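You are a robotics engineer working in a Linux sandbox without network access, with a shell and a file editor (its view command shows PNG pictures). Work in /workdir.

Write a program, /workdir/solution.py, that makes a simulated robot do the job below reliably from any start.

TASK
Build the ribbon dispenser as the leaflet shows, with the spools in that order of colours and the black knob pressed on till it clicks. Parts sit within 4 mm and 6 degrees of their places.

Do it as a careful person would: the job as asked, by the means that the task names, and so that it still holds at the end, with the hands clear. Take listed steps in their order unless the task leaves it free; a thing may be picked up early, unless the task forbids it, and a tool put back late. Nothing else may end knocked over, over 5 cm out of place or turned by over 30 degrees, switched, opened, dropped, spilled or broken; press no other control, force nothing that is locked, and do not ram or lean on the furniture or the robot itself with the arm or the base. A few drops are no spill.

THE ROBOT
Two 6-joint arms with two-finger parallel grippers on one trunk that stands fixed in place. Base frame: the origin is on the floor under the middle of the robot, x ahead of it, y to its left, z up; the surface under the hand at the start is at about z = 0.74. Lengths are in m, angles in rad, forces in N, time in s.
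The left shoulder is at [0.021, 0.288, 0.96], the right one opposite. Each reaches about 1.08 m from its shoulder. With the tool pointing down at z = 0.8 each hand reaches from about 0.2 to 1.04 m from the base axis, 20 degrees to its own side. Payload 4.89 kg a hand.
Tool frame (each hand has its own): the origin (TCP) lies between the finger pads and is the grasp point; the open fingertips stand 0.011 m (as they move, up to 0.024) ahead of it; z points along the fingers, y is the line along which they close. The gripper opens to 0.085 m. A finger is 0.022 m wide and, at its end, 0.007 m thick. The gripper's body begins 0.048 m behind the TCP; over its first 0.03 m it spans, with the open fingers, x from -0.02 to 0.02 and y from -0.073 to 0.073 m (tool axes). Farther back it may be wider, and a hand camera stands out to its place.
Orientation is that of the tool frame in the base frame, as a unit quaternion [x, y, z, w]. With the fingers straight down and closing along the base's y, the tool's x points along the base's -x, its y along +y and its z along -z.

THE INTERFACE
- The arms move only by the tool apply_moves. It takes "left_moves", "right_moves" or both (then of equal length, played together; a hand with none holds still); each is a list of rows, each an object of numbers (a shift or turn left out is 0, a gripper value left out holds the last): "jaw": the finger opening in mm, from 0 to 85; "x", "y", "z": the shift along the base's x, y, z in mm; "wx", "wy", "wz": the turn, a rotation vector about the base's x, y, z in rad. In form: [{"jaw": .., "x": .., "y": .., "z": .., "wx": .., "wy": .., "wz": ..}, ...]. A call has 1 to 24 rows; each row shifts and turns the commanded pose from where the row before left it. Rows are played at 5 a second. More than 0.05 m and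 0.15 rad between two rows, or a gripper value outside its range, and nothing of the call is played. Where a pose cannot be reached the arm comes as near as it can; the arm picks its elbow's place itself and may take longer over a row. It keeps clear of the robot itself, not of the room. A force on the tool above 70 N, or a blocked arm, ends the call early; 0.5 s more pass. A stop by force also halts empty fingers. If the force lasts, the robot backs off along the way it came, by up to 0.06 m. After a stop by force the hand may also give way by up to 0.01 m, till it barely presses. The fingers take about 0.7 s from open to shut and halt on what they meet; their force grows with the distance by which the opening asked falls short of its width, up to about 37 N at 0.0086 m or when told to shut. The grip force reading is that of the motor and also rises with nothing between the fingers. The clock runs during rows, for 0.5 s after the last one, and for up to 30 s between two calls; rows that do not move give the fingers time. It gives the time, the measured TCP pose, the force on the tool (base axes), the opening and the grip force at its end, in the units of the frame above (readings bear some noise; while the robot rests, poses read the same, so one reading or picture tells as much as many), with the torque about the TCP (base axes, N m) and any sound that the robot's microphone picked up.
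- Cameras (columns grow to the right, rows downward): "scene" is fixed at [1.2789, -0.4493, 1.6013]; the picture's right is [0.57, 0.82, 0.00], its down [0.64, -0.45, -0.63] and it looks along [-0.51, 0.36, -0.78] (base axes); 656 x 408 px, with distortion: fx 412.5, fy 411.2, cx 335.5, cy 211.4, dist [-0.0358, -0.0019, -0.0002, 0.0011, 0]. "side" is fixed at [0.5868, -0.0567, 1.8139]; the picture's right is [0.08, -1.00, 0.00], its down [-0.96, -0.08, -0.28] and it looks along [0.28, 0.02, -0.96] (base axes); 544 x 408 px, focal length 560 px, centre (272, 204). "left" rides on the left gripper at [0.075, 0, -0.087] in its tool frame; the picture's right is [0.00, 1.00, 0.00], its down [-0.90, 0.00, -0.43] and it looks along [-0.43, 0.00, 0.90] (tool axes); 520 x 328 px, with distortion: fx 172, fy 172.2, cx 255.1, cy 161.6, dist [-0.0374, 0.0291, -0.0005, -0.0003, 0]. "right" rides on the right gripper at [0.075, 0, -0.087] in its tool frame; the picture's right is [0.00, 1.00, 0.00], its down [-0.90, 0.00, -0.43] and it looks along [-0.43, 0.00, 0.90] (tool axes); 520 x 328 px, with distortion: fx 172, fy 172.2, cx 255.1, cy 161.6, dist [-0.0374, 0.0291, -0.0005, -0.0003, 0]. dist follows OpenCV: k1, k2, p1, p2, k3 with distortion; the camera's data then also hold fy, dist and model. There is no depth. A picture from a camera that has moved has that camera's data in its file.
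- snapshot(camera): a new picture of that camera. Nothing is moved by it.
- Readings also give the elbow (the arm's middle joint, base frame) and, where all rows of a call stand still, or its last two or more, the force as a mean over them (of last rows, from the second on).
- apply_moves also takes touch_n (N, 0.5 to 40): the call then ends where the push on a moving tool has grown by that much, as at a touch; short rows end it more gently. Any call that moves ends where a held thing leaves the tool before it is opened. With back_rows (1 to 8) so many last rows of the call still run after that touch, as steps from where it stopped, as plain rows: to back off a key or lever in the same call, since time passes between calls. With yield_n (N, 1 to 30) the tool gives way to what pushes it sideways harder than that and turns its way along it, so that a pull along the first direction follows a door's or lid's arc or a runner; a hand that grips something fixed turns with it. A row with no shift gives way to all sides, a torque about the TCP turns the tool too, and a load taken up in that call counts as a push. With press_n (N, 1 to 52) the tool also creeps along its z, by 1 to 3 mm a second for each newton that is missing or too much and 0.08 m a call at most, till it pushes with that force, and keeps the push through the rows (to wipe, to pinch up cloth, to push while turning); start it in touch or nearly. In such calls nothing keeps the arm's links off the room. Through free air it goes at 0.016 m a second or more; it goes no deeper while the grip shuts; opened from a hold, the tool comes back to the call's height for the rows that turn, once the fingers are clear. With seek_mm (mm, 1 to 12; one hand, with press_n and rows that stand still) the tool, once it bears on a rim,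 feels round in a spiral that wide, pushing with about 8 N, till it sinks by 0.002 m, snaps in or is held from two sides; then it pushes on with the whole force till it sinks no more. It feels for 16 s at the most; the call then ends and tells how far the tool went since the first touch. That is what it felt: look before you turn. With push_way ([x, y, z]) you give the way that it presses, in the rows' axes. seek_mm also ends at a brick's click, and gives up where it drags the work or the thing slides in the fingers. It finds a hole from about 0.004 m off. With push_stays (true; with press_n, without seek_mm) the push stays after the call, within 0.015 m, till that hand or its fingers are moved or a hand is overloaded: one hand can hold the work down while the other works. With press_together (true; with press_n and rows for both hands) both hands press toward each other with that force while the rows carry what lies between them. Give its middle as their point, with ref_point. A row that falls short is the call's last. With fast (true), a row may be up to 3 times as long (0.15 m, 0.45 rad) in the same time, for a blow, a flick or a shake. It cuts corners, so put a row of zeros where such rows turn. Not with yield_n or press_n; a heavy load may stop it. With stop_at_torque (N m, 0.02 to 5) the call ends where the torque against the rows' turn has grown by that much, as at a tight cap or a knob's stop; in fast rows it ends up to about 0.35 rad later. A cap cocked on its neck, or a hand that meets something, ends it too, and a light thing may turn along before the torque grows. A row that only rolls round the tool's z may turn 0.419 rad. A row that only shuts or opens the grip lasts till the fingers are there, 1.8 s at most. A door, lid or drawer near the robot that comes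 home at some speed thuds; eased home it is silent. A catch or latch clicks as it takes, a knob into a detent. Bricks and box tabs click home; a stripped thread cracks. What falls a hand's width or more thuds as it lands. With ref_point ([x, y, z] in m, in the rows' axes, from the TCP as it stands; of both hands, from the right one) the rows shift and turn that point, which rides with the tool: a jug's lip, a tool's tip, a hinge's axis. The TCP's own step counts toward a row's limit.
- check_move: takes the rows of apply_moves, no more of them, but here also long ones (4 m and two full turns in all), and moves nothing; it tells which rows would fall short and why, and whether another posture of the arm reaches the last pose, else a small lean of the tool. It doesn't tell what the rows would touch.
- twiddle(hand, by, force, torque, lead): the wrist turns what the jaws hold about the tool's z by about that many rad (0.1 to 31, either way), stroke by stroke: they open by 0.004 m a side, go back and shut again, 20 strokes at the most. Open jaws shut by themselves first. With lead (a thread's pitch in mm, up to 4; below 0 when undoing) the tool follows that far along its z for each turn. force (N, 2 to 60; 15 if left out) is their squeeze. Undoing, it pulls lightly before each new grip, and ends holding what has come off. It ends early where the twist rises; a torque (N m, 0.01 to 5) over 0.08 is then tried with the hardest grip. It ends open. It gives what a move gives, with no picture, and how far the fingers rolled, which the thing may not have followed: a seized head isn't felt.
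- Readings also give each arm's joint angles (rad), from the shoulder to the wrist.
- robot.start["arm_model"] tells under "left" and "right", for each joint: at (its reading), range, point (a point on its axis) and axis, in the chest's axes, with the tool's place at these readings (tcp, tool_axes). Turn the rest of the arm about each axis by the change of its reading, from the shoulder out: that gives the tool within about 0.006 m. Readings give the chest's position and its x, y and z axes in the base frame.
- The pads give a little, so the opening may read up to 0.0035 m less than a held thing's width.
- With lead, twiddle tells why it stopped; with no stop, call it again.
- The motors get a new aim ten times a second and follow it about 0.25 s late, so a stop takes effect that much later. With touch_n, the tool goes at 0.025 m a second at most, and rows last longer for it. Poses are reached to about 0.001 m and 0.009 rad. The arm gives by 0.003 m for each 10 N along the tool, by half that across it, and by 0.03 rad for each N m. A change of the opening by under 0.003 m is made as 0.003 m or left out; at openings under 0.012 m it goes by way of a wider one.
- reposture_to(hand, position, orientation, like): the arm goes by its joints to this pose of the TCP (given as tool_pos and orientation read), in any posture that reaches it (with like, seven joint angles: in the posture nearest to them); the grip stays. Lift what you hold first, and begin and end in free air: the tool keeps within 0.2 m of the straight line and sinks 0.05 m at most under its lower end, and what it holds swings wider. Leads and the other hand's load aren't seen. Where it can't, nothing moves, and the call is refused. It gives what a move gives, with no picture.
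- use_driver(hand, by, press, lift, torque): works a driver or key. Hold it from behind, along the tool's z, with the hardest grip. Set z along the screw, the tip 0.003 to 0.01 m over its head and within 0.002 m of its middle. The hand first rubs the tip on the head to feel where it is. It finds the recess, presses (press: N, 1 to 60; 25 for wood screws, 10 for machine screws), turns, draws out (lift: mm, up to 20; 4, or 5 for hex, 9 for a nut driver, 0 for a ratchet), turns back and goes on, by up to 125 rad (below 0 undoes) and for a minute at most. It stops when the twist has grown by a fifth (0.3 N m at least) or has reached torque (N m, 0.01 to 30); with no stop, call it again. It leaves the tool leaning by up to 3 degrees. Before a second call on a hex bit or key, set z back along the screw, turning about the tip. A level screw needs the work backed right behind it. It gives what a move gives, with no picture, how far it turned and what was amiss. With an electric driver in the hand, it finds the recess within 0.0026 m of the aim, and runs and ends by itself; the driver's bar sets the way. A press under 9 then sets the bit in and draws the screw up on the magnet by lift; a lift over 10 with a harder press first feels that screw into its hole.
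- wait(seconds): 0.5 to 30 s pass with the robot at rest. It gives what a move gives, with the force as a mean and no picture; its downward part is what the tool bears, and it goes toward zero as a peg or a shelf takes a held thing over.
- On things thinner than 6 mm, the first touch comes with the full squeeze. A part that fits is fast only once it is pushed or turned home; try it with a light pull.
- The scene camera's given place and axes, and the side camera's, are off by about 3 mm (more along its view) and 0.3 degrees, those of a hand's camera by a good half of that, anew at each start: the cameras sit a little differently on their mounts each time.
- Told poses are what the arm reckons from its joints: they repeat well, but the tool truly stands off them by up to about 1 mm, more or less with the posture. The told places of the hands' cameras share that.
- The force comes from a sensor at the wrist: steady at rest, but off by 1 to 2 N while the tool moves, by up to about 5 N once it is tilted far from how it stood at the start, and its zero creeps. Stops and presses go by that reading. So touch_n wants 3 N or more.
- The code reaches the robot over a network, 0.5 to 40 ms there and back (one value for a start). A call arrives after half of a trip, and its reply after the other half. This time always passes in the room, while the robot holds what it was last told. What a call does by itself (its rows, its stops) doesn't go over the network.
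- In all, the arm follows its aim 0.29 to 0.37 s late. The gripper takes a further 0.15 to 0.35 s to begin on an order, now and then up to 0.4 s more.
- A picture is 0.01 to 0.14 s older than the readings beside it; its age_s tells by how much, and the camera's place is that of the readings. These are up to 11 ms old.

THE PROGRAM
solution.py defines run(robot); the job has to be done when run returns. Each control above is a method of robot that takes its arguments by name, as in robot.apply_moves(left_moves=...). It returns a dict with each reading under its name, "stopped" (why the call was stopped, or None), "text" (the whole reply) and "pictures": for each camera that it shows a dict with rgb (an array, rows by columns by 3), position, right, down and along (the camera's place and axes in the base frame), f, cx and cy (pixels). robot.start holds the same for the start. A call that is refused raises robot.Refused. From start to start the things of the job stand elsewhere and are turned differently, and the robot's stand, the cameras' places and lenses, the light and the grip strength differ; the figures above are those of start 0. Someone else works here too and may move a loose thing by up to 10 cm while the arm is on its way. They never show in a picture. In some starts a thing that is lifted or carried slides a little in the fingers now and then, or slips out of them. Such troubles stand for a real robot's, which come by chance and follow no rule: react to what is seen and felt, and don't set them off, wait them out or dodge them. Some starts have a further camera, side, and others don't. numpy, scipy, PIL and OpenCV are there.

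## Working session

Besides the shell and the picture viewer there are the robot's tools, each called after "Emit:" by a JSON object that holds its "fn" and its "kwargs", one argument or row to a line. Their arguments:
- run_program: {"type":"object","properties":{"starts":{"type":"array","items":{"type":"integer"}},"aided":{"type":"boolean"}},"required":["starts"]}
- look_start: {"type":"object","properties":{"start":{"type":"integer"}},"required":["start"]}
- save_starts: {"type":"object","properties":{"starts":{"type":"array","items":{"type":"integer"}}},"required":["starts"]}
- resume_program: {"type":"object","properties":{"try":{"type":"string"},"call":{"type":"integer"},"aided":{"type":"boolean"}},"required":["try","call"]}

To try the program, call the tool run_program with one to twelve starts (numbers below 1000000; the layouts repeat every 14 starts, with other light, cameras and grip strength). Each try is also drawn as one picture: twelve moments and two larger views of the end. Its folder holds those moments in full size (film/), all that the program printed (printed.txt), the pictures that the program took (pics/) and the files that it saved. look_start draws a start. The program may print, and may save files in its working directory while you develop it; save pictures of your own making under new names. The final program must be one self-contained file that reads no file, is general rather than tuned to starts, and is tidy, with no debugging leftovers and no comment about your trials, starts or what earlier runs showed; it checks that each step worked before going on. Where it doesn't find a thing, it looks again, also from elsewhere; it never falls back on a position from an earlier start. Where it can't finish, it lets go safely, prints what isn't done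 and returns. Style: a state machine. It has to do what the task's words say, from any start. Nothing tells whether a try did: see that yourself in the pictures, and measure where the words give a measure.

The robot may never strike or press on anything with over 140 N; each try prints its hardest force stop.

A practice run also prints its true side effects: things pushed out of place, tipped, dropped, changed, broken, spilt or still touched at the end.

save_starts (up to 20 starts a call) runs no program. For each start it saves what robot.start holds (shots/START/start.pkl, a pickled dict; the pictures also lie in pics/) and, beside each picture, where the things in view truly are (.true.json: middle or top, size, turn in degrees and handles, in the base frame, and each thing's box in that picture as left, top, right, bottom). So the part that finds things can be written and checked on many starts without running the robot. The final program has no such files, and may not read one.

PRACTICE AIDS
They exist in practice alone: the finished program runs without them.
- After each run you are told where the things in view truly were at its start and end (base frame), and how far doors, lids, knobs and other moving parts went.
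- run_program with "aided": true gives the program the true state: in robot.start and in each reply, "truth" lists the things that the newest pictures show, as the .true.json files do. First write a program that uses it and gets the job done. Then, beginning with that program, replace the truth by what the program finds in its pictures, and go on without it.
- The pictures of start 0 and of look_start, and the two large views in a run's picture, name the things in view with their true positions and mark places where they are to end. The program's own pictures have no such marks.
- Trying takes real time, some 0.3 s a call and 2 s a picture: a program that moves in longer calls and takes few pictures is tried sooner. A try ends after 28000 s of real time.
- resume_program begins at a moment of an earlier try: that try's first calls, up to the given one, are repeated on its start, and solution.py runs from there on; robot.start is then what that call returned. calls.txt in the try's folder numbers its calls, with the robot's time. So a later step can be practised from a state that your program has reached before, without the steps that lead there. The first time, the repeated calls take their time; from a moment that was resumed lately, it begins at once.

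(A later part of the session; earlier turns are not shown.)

```bash
cd /workdir/dev && cat p2_grasps.py p7_plan.py
```

```text
# ---------------------------------------------------------------- ways to hold the parts

def pinch(tips, way, closing, width):
    """The tool's pose with the fingertips, shut to this width, on either side of that point."""
    return pose(np.asarray(tips) - unit(way) * tip_ahead(width), frame_zy(way, closing))


def backed(T, by):
    return shifted(T, -by * T[:3, 2])


def lean_of(T):
    """Degrees between the fingers and straight down."""
    return np.degrees(np.arccos(np.clip(-T[2, 2], -1, 1)))


class Grasp:
    """Tool poses in a part's frame: one, or for a round part the same one all around its axis."""

    def __init__(self, cost, tool, width, turns=1):
        self.cost, self.width, self.opening = cost, width, width + 16
        self.tools = [pose(axes=turn(Z * 2 * np.pi * k / turns)) @ tool for k in range(turns)]


def round_grasps(width, ends, table):
    """Across a barrel. A row of the table: cost, degrees between fingers and axis, and where the
    fingertips' leading corner is along the axis and beyond it."""
    for end, (cost, tilt, lead, beyond), side in product(ends, table, (1, -1)):
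        cos, sin = np.cos(rad(tilt)), np.sin(rad(tilt))
        tips = end * lead * Z + beyond * X + 11 * (cos * X - end * sin * Z)
        if tilt or side > 0:
            yield Grasp(cost, pinch(tips, end * cos * Z + sin * X, side * Y, width), width, 24)


def base_grasps():
    return [Grasp(0, pinch((0, AXLE[1], 1.5 + 11 * abs(np.sin(lean))), turn(Y * lean) @ -Z, side * Y, 48), 48)
            for side in (1, -1) for lean in rad([0, 10, -10, 20, -20])]


def cheek_grasps():
    grasps = []
    for side, angle in product((1, -1), range(0, 360, 12)):
        way = turn(X * rad(angle)) @ -Z
        for cost, y, z in ((0, 6, 21), (8, -13, 13), (8, 31, 15)):
            grasps.append(Grasp(cost + 10 * (side > 0), pinch((0, y, z), way, side * X, 12), 12))
    for side, face, lean in product((1, -1), (1, -1), rad([0, 14, -14, 27, -27])):
        tips = (face * (4.2 - 11 * abs(np.sin(lean))), 12, 17.2)
        grasps.append(Grasp(0.5 * abs(np.degrees(lean)), pinch(tips, turn(Z * lean) @ X * face, side * Z, 62.4), 62.4))
    return grasps


def spool_grasps():
    ends = [(cost, tilt, lead, beyond) for cost, lead in ((0, 8), (3, 3))
            for tilt, beyond in ((0, -11), (12, -7), (25, -5), (42, -2))]
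    return list(round_grasps(52, (1, -1), ends + [(0, 90, 11, 9), (1, 90, 9.3, 9), (6, 65, 10, 3)]))


def spindle_grasps():
    head = [(0, 90, -79.6, 8), (4, 90, -79.6, 4.5), (6, 72, -79.6, 4)]
    return list(round_grasps(24, (-1,), head)) + list(round_grasps(12, (-1,), [(0, 90, 0, 4), (3, 90, 45, 4), (8, 65, 0, -2)]))


def bar_grasps():
    return list(round_grasps(12, (1, -1), [(0, 90, 11, 5.5), (4, 70, 11, -0.5), (8, 90, 48, 5.5), (10, 55, 11, -5.5)]))


def knob_grasps():
    ends = [(cost, tilt, lead, beyond) for cost, lead in ((0, 7.8), (12, 2.5))
            for tilt, beyond in ((0, -11), (12, -7), (25, -5), (45, -5.5))]
    return list(round_grasps(25, (1, -1), ends + [(0, 65, 7.5, 2), (0, 90, 7, 8), (4, 90, 7, 4)]))
# ---------------------------------------------------------------- planning

def leaned(azimuth, lean):
    """Tool axes with the camera looking toward the azimuth, and the fingers leaned that way (degrees)."""
    return turn(Z * rad(azimuth)) @ turn(-Y * rad(lean)) @ DOWN


def look_pose(target, distance, azimuth, lean, high=12):
    """The tool's pose that shows the target this far off and so many degrees above the picture's middle."""
    axes, slant = leaned(azimuth, lean), rad(25.5 - high)
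    sight = axes @ [-np.sin(slant), 0, np.cos(slant)]
    return pose(target - distance * sight - axes @ [75, 0, -87], axes)


def hover(tool):
    return shifted(backed(tool, 40), 40 * Z)


def distance_to(obstacles, points):
    least = 99
    for shape, T in obstacles:
        near = points[np.linalg.norm(points - T[:3, 3], axis=1) < shape.radius + 35]
        if len(near):
            least = min(least, shape.distance(carry(inv(T), near)))
    return least


def room(tool, width, obstacles):
    """The least distance from the gripper to the obstacles."""
    return distance_to(obstacles, carry(tool, gripper_cloud(round(width))))


def lowest(tool, width):
    return (gripper_cloud(round(width)) @ tool[2, :3]).min() + tool[2, 3]


class Planner:
    def __init__(self, scene):
        self.scene, self.base = scene, scene.base
        self.left, self.right = scene.hands

    # ------------------------------------------------------------ where to look from, and how to get about

    def look_poses(self, hand, target, wanted):
        """Tool poses that show the target, as near as can be to these azimuths (off the arm's) and leans."""
        outward, obstacles, poses = np.degrees(bearing(hand.outward(target))), self.scene.others(), []
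        for azimuth, lean in wanted:
            for share, more, distance in ((1, 0, 190), (1, 12, 200), (.7, 18, 220), (.5, 24, 260), (.4, 28, 310)):
                tool = look_pose(target, distance, outward + share * azimuth, min(lean + more, 48))
                if hand.reaches(tool) and room(tool, 85, obstacles) > 18:
                    poses.append(tool)
                    break
        return poses

    def watch_pose(self, hand, point, azimuth, busy):
        """A pose from which to see this point of the base's frame, clear of the other hand in the busy poses."""
        azimuth = np.degrees(bearing(self.base.pose[:3, 1])) - hand.side * azimuth
        obstacles = [(gripper_shape(round(hand.other.width) + 10), T) for T in busy]
        for distance, lean, swing in ((240, 30, 0), (245, 38, 0), (260, 44, 0), (260, 44, -15), (260, 44, 15), (300, 48, 0)):
            tool = look_pose(carry(self.base.pose, point), distance, azimuth + swing, lean, 3)
            if hand.reaches(tool) and room(tool, 85, obstacles) > 28 and room(tool, 85, self.scene.others()) > 15:
                return tool
        raise Trouble("the %s hand has no place to watch from" % hand.name)

    def way_out(self, hand, T, height):
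        """Poses that lead from this one up to the height, and away from the leaflet."""
        way, leaflet = [T], self.scene.leaflet.pose
        if T[2, 3] < TABLE + height - 5:
            ups = [shifted(T, (TABLE + height - T[2, 3]) * Z - inward * hand.outward(T[:3, 3])) for inward in (0, 15, 30, 50)]
            way.append(next((up for up in ups if hand.reaches(up)), ups[-1]))
        if leaflet is not None:
            _, depth, up = carry(inv(leaflet), way[-1][:3, 3])
            too_near = depth + 145 - up * np.tan(rad(30))
            if too_near > 5:
                way.append(shifted(way[-1], -too_near * leaflet[:3, 1]))
        return way[1:]

    # ------------------------------------------------------------ the base

    def base_is_set(self):
        x, y, _ = self.base.pose[:3, 3]
        return 740 < x < 815 and -118 < y < 58 and angle_between(self.base.pose[:3, 0], -Y) < rad(8)

    def base_path(self):
        """Slide, turn and slide again, well clear of all else, till the base lies squarely before both hands."""
        start = self.base.pose
        swing = wrap(-np.pi / 2 - bearing(start[:3, 0]))
        rim = PLATE * [(a, b, 0) for a, b in product(np.linspace(-1, 1, 11), repeat=2) if 1 in (abs(a), abs(b))]

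        def at(place, share):
            return pose((*place, start[2, 3]), turn(Z * swing * share) @ start[:3, :3])

        def crowding(poses, wanted=22):
            return sum(max(0, wanted - self.scene.clearance(carry(T, rim))) ** 2 for T in poses)

        def slide(a, b, share):
            return crowding(at(place, share) for place in np.linspace(a, b, 6)) + 0.2 * np.linalg.norm(np.subtract(a, b))

        goals = {goal: 0.3 * crowding([at(goal, 1)], 50) + 3 * (goal[0] - 765) + 0.01 * (goal[1] + 30) ** 2
                 for goal in product((765, 790), range(-100, 41, 10))}
        pivots = {pivot: slide(start[:2, 3], pivot, 0) + crowding(at(pivot, share) for share in np.linspace(0, 1, 12))
                  for pivot in product(range(765, 900, 25), range(-130, 60, 20))}
        pivot, goal = min(product(pivots, goals), key=lambda p: pivots[p[0]] + goals[p[1]] + slide(*p, 1))
        note("base path", pivot, goal, "%.0f %.0f %.0f" % (pivots[pivot], goals[goal], slide(pivot, goal, 1)))
        return [at(pivot, share) for share in np.linspace(0, 1, 4)] + [at(goal, 1)]

    def base_routes(self, path):
        def is_open(hand, grasp):
            tools = [T @ grasp.tools[0] for T in [self.base.pose] + path]
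            return hand.reaches(*tools) and np.abs(np.diff([hand.solve(T)[0][5] for T in tools])).max() < 2
        return [("slide", 0, is_open)]

    # ------------------------------------------------------------ seats

    def seats(self, part, grip):
        """Tool poses that put the part, held like this, in its place."""
        seat = self.base.pose @ part.seat
        if not part.round:
            return [seat @ inv(grip)]
        up = Z - 0.33 * (part.kind == "bar") * self.base.pose[:3, 1]
        return [pose(seat[:3, 3], frame_zy(seat[:3, 2], up)) @ inv(pose(grip[:3, 3], frame_zy(flip * grip[:3, 2], -Z)))
                for flip in ((1, -1) if part.kind in ("spool", "bar") else (1,))]

    def way_in(self, part):
        """The shift from the part's seat to where it starts toward it."""
        along = self.base.pose[:3, 0]
        return {"cheek": 30 * Z, "spool": 60 * Z, "bar": 36 * Z, "spindle": 180 * along, "knob": -26 * along}[part.kind]

    def seat_for(self, hand, part, grip, width, margin, like=None):
        """The tool's pose at the seat, if the hand can fit the part with this grip, and turned like a given pose."""
        short = LAST_PUSH * (part.kind == "spindle") * self.base.pose[:3, 0]
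        if {"spindle": self.right, "knob": self.left}.get(part.kind, hand) is hand:
            for tool in sorted(self.seats(part, grip), key=lambda T: T[1, 0] * -hand.side):
                if (lean_of(tool) < (70 if part.kind == "knob" else 38) + 8 * (margin < 0)
                        and (like is None or gap(tool, like)[1] < 0.4)
                        and lowest(tool, width) > TABLE + 11 + margin
                        and room(shifted(tool, short), width + 5, self.scene.assembly()) > margin
                        and hand.reaches(tool, shifted(tool, self.way_in(part)), shifted(tool, 90 * Z))):
                    return tool
        return None

    def seat(self, hand, like=None):
        for margin in (1, 0, -1):
            tool = self.seat_for(hand, hand.held, hand.grip, hand.width, margin, like)
            if tool is not None:
                return tool
        raise Trouble("the %s sits badly in the hand" % hand.held.name)

    def fitting_grasps(self, hand, part):
        return [grasp for grasp in part.grasps
                if self.seat_for(hand, part, inv(grasp.tools[0]), grasp.width, 1.2) is not None]

    # ------------------------------------------------------------ changing the grasp

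    def handover(self, giver, tool, width, grasps):
        """For a part held with this tool pose: the other hand's grasp and tool pose, and where the two meet."""
        holding = [(gripper_shape(round(width)), tool)]
        for grasp in sorted(grasps, key=lambda grasp: grasp.cost):
            for taking in grasp.tools:
                crosswise = abs(taking[:3, 2] @ tool[:3, 2]) < 0.25 and abs(taking[:3, 1] @ tool[:3, 1]) < 0.13
                if (crosswise and all(room(backed(taking, by), opening, holding) > 3 for by, opening in
                                      ((0, grasp.width), (0, grasp.opening), (25, grasp.opening)))
                        and all(room(backed(tool, by), width + 12, [(gripper_shape(round(grasp.width)), taking)]) > 3
                                for by in (0, 20))):
                    meeting = self.meeting(giver, tool, taking)
                    if meeting is not None:
                        return grasp, taking, meeting
        return None

    def meeting(self, giver, giving, taking):
        """The part's pose beside the base in which both hands reach it, each leaning toward the other."""
        middle = carry(self.base.pose, (-150 * giver.side, 10, 0)) * [1, 1, 0] + (TABLE + 95) * Z
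        local = frame_zy(giving[:3, 2] + taking[:3, 2], giving[:3, 2] - taking[:3, 2])
        for azimuth, lean in product((0, 20, -20), (10, 0, -10)):
            toward = heading(rad(azimuth - 90 * giver.side))
            T = pose(middle, turn(np.cross(toward, Z) * rad(lean)) @ frame_zy(-Z, toward) @ local.T)
            if all(hand.reaches(T @ tool, backed(T @ tool, 60)) and lowest(T @ tool, 60) > TABLE + 60
                   for hand, tool in ((giver, giving), (giver.other, taking))):
                return T
        return None

    def spare_spots(self, part):
        """Free spots of the table that both hands reach, well apart, those behind the base first."""
        grid = sorted(product(range(-200, 201, 25), range(-138, 170, 25)), key=lambda s: np.hypot(s[0], s[1] - 112))
        obstacles, spots = self.scene.others(part), []
        for spot in carry(self.base.pose, [(*at, -PLATE[2]) for at in grid]):
            if (len(spots) < 8 and self.scene.clearance(spot[None]) > 32 and distance_to(obstacles, spot[None] + 5 * Z) > 48
                    and all(np.linalg.norm(spot - other) > 45 for other in spots) and spot[0] < 900 + 40 * (not spots)):
                spots.append(spot)
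        return spots

    def rest_poses(self, hand, part, tool, width, manner):
        """Poses on the bare table in which the hand can leave the part: on a "face", on its "side" or "anyhow"."""
        up, obstacles = -tool[:3, 2], self.scene.others(part)
        tops = {"face": {"cheek": (Z, X, -X), "spool": (Z, -Z), "knob": (Z,)}.get(part.kind, ()),
                "side": [up * [1, 1, 0]] * part.round, "anyhow": [up]}[manner]
        for top in tops:
            if np.linalg.norm(top) < 0.1 or angle_between(top, up) > rad(52):
                continue
            for spot, azimuth in product(self.spare_spots(part), rad([0, 30, -30, 60, -60, 90, -90, 180])):
                ahead = heading(bearing(hand.outward(spot)) + azimuth)
                T = pose(spot, frame_zy(Z, np.cross(Z, ahead)) @ frame_zy(top, tool[:3, 1]).T)
                T = shifted(T, (TABLE - part.shape.lowest(T)) * Z)
                marks = carry(T, part.shape.marks)
                if ((manner == "anyhow" or lowest(T @ tool, width) > TABLE + 1)
                        and min(self.scene.clearance(marks), distance_to(obstacles, marks)) > 16
                        and room(T @ tool, width + 14, obstacles) > 6 and hand.reaches(T @ tool, hover(T @ tool))):
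                    yield T

    def rest_for(self, hand):
        """Where to lay the held part: if that can be, so that it can go to its seat from there."""
        part = hand.held
        direct = [route for route in self.routes(part) if route[0] != "lay down"]
        for manner in ("face", "side", "anyhow"):
            rests = list(islice(self.rest_poses(hand, part, inv(hand.grip), hand.width, manner), 20))
            if rests:
                return next((T for T in rests if self.choose(part, part.squared(T), direct)), rests[0])
        return None

    # ------------------------------------------------------------ choosing a grasp

    def routes(self, part):
        """The ways from a grasp to the part's seat, each with its cost and a test of whether it is open."""
        fitting = {hand: self.fitting_grasps(hand, part) for hand in (self.left, self.right)}
        routes = [("fit", 0, lambda hand, grasp: grasp in fitting[hand])]
        if part.kind in ("cheek", "spool"):
            routes.append(("hand over", 40, lambda hand, grasp: self.handover(
                hand, grasp.tools[0], grasp.width, fitting[hand.other])))
        for cost, manner in ((70, "face"), (95, "side")):
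            routes.append(("lay down", cost + 25 * part.times_laid, lambda hand, grasp, manner=manner: any(
                True for _ in self.rest_poses(hand, part, grasp.tools[0], grasp.width, manner))))
        return [(name, cost, lru_cache(None)(test)) for name, cost, test in routes]

    def choose(self, part, lying, routes):
        """The cheapest route, hand, grasp and tool pose (in the part's frame), if any, to take the part lying so."""
        options = []
        for hand, grasp in product((self.right, self.left), part.grasps):
            outward, far = hand.outward(lying[:3, 3]), np.linalg.norm((lying[:3, 3] - hand.pivots[0])[:2])
            for tool in grasp.tools:
                T = lying @ tool
                if lean_of(T) < 52 and far < 1100:
                    cost = grasp.cost + 0.7 * lean_of(T) + 3 * (1 + T[:3, 0] @ outward) + far / 40
                    cost += 25 * sum(np.less(gap(T, miss), (12, 0.4)).all() for miss in part.misses)
                    options += [(cost + extra, route, is_open, hand, grasp, tool) for route, extra, is_open in routes]
        obstacles, best = self.scene.others(part), None
        for cost, route, is_open, hand, grasp, tool in sorted(options, key=lambda option: option[0]):
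            if best and cost > best[0]:
                break
            T = lying @ tool
            floor = min(lowest(T, grasp.width), lowest(T, grasp.opening)) - TABLE
            cost += 10 * (floor < 7)
            if floor < 0.8 or (best and cost > best[0]) or not is_open(hand, grasp):
                continue
            if hand.reaches(shifted(T, 6 * hand.outward(T[:3, 3])), hover(T)):
                clear = min(room(at, grasp.opening, obstacles) for at in (T, backed(T, 15), backed(T, 32), hover(T)))
                cost += 8 * max(0, 5 - clear)
                if clear > 0.8 and (not best or cost < best[0]):
                    best = cost, route, hand, grasp, tool
        return best and best[1:]
```

```bash
cd /workdir/dev && cat p0_geom.py p1_parts.py
```

```text
"""Builds the ribbon dispenser from its kit, as the leaflet shows.

The hand cameras find the parts by fitting their edge models. The base is slid to where both hands reach it and
serves to calibrate the cameras. Each part is then taken, passed on or turned over if need be, measured in the
fingers, fitted by touch and checked by sight. Job is the state machine. Lengths are in mm.
"""
from collections import Counter
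from enum import Enum
from functools import cached_property, lru_cache
from itertools import combinations, islice, product

import cv2
import numpy as np
from scipy.linalg import eigvalsh
from scipy.optimize import linear_sum_assignment
from scipy.spatial import ConvexHull
from scipy.spatial.transform import Rotation

X, Y, Z = np.eye(3)
rad = np.radians
DOWN = np.diag([-1.0, 1.0, -1.0])


# ---------------------------------------------------------------- poses (4 x 4, lengths in mm)

def unit(v):
    return np.asarray(v, float) / max(np.linalg.norm(v), 1e-9)


def turn(vector):
    return cv2.Rodrigues(np.asarray(vector, float))[0]


def turn_of(matrix):
    return cv2.Rodrigues(np.ascontiguousarray(matrix[:3, :3]))[0][:, 0]


def pose(place=(0, 0, 0), axes=np.eye(3)):
    out = np.eye(4)
    out[:3, :3], out[:3, 3] = axes, place
    return out


def inv(T):
    return pose(-T[:3, :3].T @ T[:3, 3], T[:3, :3].T)


def carry(T, points):
    return np.asarray(points, float) @ T[:3, :3].T + T[:3, 3]


def shifted(T, by):
    return pose(T[:3, 3] + by, T[:3, :3])


def frame_zy(z, y):
    """Axes with this z, and y as near to the given one as can be."""
    z = unit(z)
    x = unit(np.cross(y, z))
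    return np.stack([x, np.cross(z, x), z], 1)


def heading(angle):
    return np.array([np.cos(angle), np.sin(angle), 0.0])


def bearing(v):
    return np.arctan2(v[1], v[0])


def wrap(angle):
    return (angle + np.pi) % (2 * np.pi) - np.pi


def angle_between(a, b):
    return np.arccos(np.clip(unit(a) @ unit(b), -1, 1))


def gap(A, B):
    """Distance and angle between two poses."""
    return np.linalg.norm(A[:3, 3] - B[:3, 3]), np.linalg.norm(turn_of(A @ inv(B)))


def spread_directions(count):
    z = 1 - (2 * np.arange(count) + 1) / count
    return np.array([np.sqrt(1 - h * h) * heading(2.39996 * k) + h * Z for k, h in enumerate(z)])


SIGHTS = spread_directions(240)


# ---------------------------------------------------------------- shapes

class Shape:
    """Edges to look for in pictures, convex solids that hide them, and marks that show the thing's colour."""

    def __init__(self, marks=(), spacing=2.0):
        self.marks, self.spacing = np.array(marks, float), spacing
        self.points, self.ways = np.zeros((0, 3)), np.zeros((0, 3))
        self.barrels, self.solids, self.radius = [], [], 0.0

    def edge(self, a, b):
        a, b = np.asarray(a, float), np.asarray(b, float)
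        length = np.linalg.norm(b - a)
        count = max(1, int((length - 2) / self.spacing))
        margin = min(0.5, 1.2 / length)
        share = margin + (1 - 2 * margin) * (np.arange(count) + 0.5) / count
        self.points = np.vstack([self.points, a + share[:, None] * (b - a)])
        self.ways = np.vstack([self.ways, np.tile((b - a) / length, (count, 1))])

    def loop(self, corners):
        for a, b in zip(corners, np.roll(corners, -1, 0)):
            self.edge(a, b)

    def ring(self, middle, axis, radius):
        u, v, _ = frame_zy(axis, np.roll(axis, 1)).T
        at = np.linspace(0, 2 * np.pi, max(16, int(8 * radius / self.spacing)), endpoint=False)[:, None]
        self.points = np.vstack([self.points, middle + radius * (np.cos(at) * u + np.sin(at) * v)])
        self.ways = np.vstack([self.ways, np.cos(at) * v - np.sin(at) * u])

    def solid(self, corners):
        corners = np.asarray(corners, float)
        planes = np.unique(ConvexHull(corners).equations.round(6), axis=0)
        self.solids.append((planes, corners))
        self.radius = max(self.radius, np.linalg.norm(corners, axis=1).max())

    def block(self, low, high):
        self.solid([(x, y, z) for x in (low[0], high[0]) for y in (low[1], high[1]) for z in (low[2], high[2])])

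    def barrel(self, z0, z1, radius, rims=True):
        """A cylinder about z."""
        self.barrels.append((np.eye(4), z0, z1, radius))
        self.solid([radius * heading(a) + z * Z for a in np.arange(24) * np.pi / 12 for z in (z0, z1)])
        if rims:
            self.ring(z0 * Z, Z, radius)
            self.ring(z1 * Z, Z, radius)

    def add(self, shape, T):
        self.points = np.vstack([self.points, carry(T, shape.points)])
        self.ways = np.vstack([self.ways, shape.ways @ T[:3, :3].T])
        self.barrels += [(T @ at, *size) for at, *size in shape.barrels]
        for _, corners in shape.solids:
            self.solid(carry(T, corners))

    def outline(self, eye):
        """All edge points and their directions, with the barrels' contours as seen from the eye."""
        points, ways = [self.points], [self.ways]
        for T, z0, z1, radius in self.barrels:
            seen_from = carry(inv(T), eye)
            reach = np.hypot(*seen_from[:2])
            if reach > 1.2 * radius:
                heights = np.linspace(z0 + 1.5, z1 - 1.5, max(2, int((z1 - z0) / self.spacing)))[:, None]
                for side in (-1, 1):
                    flank = radius * heading(bearing(seen_from) + side * np.arccos(radius / reach))
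                    points.append(carry(T, flank + heights * Z))
                    ways.append(np.tile(T[:3, 2], (len(heights), 1)))
        return np.vstack(points), np.vstack(ways)

    @cached_property
    def aspects(self):
        """For each of the SIGHTS, an even sample of the edge points seen from there, and their directions."""
        samples = []
        for eye in 400 * SIGHTS:
            points, ways = self.outline(eye)
            seen = np.flatnonzero(~self.hides(eye, points, -0.4))
            seen = seen[np.linspace(0, len(seen) - 1, 56).astype(int)] if len(seen) else np.zeros(56, int)
            samples.append((points[seen], ways[seen]))
        return np.array(samples).swapaxes(0, 1)

    def distance(self, points):
        """About how far the nearest of the points lies outside the solids."""
        return min((points @ planes[:, :3].T + planes[:, 3]).max(1).min(initial=99) for planes, _ in self.solids)

    def lowest(self, T):
        return min(carry(T, corners)[:, 2].min() for _, corners in self.solids)

    def hides(self, eye, points, grow):
        """Which of the points the solids, grown by that much, hide from the eye."""
        hidden, rays = np.zeros(len(points), bool), eye - points
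        passing = points + rays * np.clip(-(points * rays).sum(1) / (rays * rays).sum(1), 0, 1)[:, None]
        near = np.flatnonzero(np.linalg.norm(passing, axis=1) < self.radius + 2 * abs(grow))
        for planes, _ in self.solids if len(near) else ():
            start = points[near] @ planes[:, :3].T + planes[:, 3] - grow
            slope = (eye @ planes[:, :3].T + planes[:, 3] - grow) - start
            cut = -start / np.where(np.abs(slope) < 1e-9, 1e-9, slope)
            enters = np.where(slope < 0, cut, 0).max(1).clip(0)
            leaves = np.where(slope >= 0, cut, 1).min(1).clip(None, 1)
            hidden[near] |= enters < leaves
        return hidden
# ---------------------------------------------------------------- the kit
# The base's frame lies on its top face: x along it to the right, y away from the ruler strip.

PLATE = np.array([96.0, 57.0, 20.0])      # half length, half width, thickness
MORTISE = np.array([70.4, 0.7, 0.0])      # the middle of the right one
AXLE = np.array([0.0, 17.1, 26.3])        # the middle of the spindle's line
NOTCH = np.array([0.0, -29.2, 18.0])      # the middle of the guide bar
PITCH = 26.2                              # from spool to spool
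RAILS = 24.2                              # half the width over the cradle's rails
LAST_PUSH = 57.0                          # how much of its way the spindle goes let go, guided by the bores
ALONG_AXLE = frame_zy(X, Y)
TABLE = 740.0
BOARD = 6.0                               # the thickness of the boards that the parts lie on


def base_shape():
    shape = Shape(list(product((-85, -45, 0, 45, 85), (-35, -14, 50), (0,))))
    long, wide, thick = PLATE
    shape.block((-long, -wide, -thick), (long, wide, 0))
    shape.loop([(-long, -wide, 0), (long, -wide, 0), (long, wide, 0), (-long, wide, 0)])
    shape.loop([(-90.6, -44.9, 0.4), (90.6, -44.9, 0.4), (90.6, -56.6, 0.4), (-90.6, -56.6, 0.4)])
    for side in (-1, 1):
        shape.loop([MORTISE * [side, 1, 1] + (6.35 * a, 20.45 * b, 0) for a, b in ((-1, -1), (1, -1), (1, 1), (-1, 1))])
        rail = [(AXLE[1] + side * y, z) for y, z in ((RAILS, 0), (RAILS, 7.8), (19.7, 7.8), (11, 0))]
        shape.solid([(x, y, z) for x in (-63.4, 63.4) for y, z in rail])
        for y, z in rail[:3]:
            shape.edge((-63.4, y, z), (63.4, y, z))
        for x in (-63.4, 63.4):
            shape.loop([(x, y, z) for y, z in rail])
    for x in PITCH * (np.arange(4) - 1.5):
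        shape.block((x - 1.5, AXLE[1] - 20, 0), (x + 1.5, AXLE[1] + 20, 11))
        for side in (-1.5, 1.5):
            shape.edge((x + side, AXLE[1] - 20, 11), (x + side, AXLE[1] + 20, 11))
    return shape


def cheek_shape():
    """x runs through it, y from the hook to the back, z up from the shoulder over the tenon."""
    shape = Shape([(0, y, z) for y, z in ((-39, 18), (-33, 5), (-15, 8), (-14, 24), (0, 16), (0, 34), (16, 8), (16, 41),
                                          (35, 8), (34, 30), (-12, -7), (12, -7))])
    crown = [(-23.4, 24.5), (-3.9, 42.2), (10.3, 48.4), (23.3, 48.3), (36.2, 42.5), (43, 30.4)]
    rim = [(-20, 0), (-42.8, 0), (-42.8, 26), (-36.4, 26), (-36.4, 11.9), (-23.4, 11.9)] + crown + [(43, 0), (20, 0)]
    shape.solid([(x, y, z) for x in (-6, 6) for y, z in crown + [(43, 0), (-23.4, 0)]])
    shape.block((-6, -20, -14), (6, 20, 1))
    shape.block((-6, -42.8, 0), (6, -22, 11.9))
    shape.block((-6, -42.8, 0), (6, -36.4, 26))
    for x in (-6, 6):
        for a, b in zip(rim, rim[1:]):
            shape.edge((x, *a), (x, *b))
        shape.ring(np.array([x, 16.3, 26.4]), X, 6.3)
    for y, z in rim[1:7] + rim[-2:-1]:
        shape.edge((-6, y, z), (6, y, z))
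    return shape


def spool_shape():
    shape = Shape([20.5 * heading(k * np.pi / 8) for k in range(16)])
    shape.barrel(9.3, 11, 26)
    shape.barrel(-11, -9.3, 26)
    shape.barrels.clear()
    shape.barrel(-9.3, 9.3, 24.1, rims=False)
    for z, radius in product((-11, 11), (12, 7.4)):
        shape.ring(z * Z, Z, radius)
    return shape


def spindle_shape():
    """The head is at +z."""
    shape = Shape([z * Z for z in np.linspace(-82, 83, 12)])
    shape.barrel(-87, 76.4, 6, rims=False)
    shape.barrel(76.4, 90, 12)
    shape.ring(-90 * Z, Z, 3)
    return shape


def bar_shape():
    shape = Shape([z * Z for z in np.linspace(-75, 75, 12)])
    shape.barrel(-77.5, 77.5, 6, rims=False)
    shape.barrel(77.5, 81.2, 8.4)
    shape.barrel(-81.2, -77.5, 8.4)
    return shape


def knob_shape():
    """The cap is at +z, the socket at -z."""
    shape = Shape(list(product((-5, 5), repeat=3)), 1.5)
    shape.barrel(-8, 6, 12.4)
    for low, high in (((12.4, 6), (9.4, 10)), ((11, -10), (12.4, -8))):
        shape.solid([r * heading(a) + z * Z for a in np.arange(24) * np.pi / 12 for r, z in (low, high)])
    for radius, z in ((9.4, 10), (11, -10), (6.1, -10), (5.9, -10)):
        shape.ring(z * Z, Z, radius)
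    return shape


def on_leaflet(right, up):
    """A point of the printed sheet. The leaflet's frame lies in the middle of its lower edge, y away from the reader."""
    return np.array([right, up * np.sin(rad(30)), up * np.cos(rad(30))])


def leaflet_shape():
    shape = Shape([on_leaflet(151.5 + right, up) for right in (-36, -18, 0, 18, 38) for up in (52, 72, 88)], 4)
    shape.solid([on_leaflet(right, up) + Y for right in (-210, 210) for up in (0, 305)]
                + [(right, 193, 0) for right in (-210, 210)])
    shape.loop([on_leaflet(*at) for at in ((106, 40), (197, 40), (197, 94), (106, 94))])
    shape.loop([on_leaflet(*at) for at in ((-210, 2), (210, 2), (210, 300), (-210, 300))])
    shape.edge(on_leaflet(-202, 143), on_leaflet(202, 143))
    for right in (-101.3, 0, 101.3):
        shape.edge(on_leaflet(right, 10), on_leaflet(right, 275))
    return shape


def tip_ahead(width):
    """How far the fingertips stand ahead of the tool's origin at this opening."""
    return np.sqrt(57.5 ** 2 - (width / 2 - 5.7) ** 2) - 33


@lru_cache(None)
def gripper_shape(width, camera=True):
    shape = Shape()
    half, tip = width / 2, tip_ahead(width)
    links = ((11.5, ((half, tip), (half + 8, tip), (half, tip - 38), (half + 16, tip - 38))),
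             (14, ((half + 2, tip - 36), (half + 16, tip - 34), (half + 32, tip - 58), (half + 26, tip - 68),
                   (half + 1, tip - 50))),
             (20, ((half + 1, tip - 39), (half + 14, tip - 42), (6, -78), (20, -82))),
             (14, ((half + 20, tip - 58), (half + 32, tip - 58), (28, -85), (66, -92))))
    for side in (-1, 1):
        for depth, profile in links:
            shape.solid([(x, side * y, z) for x in (-depth, depth) for y, z in profile])
    shape.solid([(side * x, y, z) for side in (-1, 1) for y in (-36, 36) for x, z in ((20, -63), (37, -85), (42, -240))])
    if camera:
        shape.block((60, -17, -122), (105, 17, -87))
    return shape


@lru_cache(None)
def gripper_cloud(width):
    points = np.array([a + s * (b - a) for _, corners in gripper_shape(width).solids
                       for a, b in combinations(corners, 2) for s in np.linspace(0, 1, 9)])
    return points[np.unique((points / 3).round(), axis=0, return_index=True)[1]]
```

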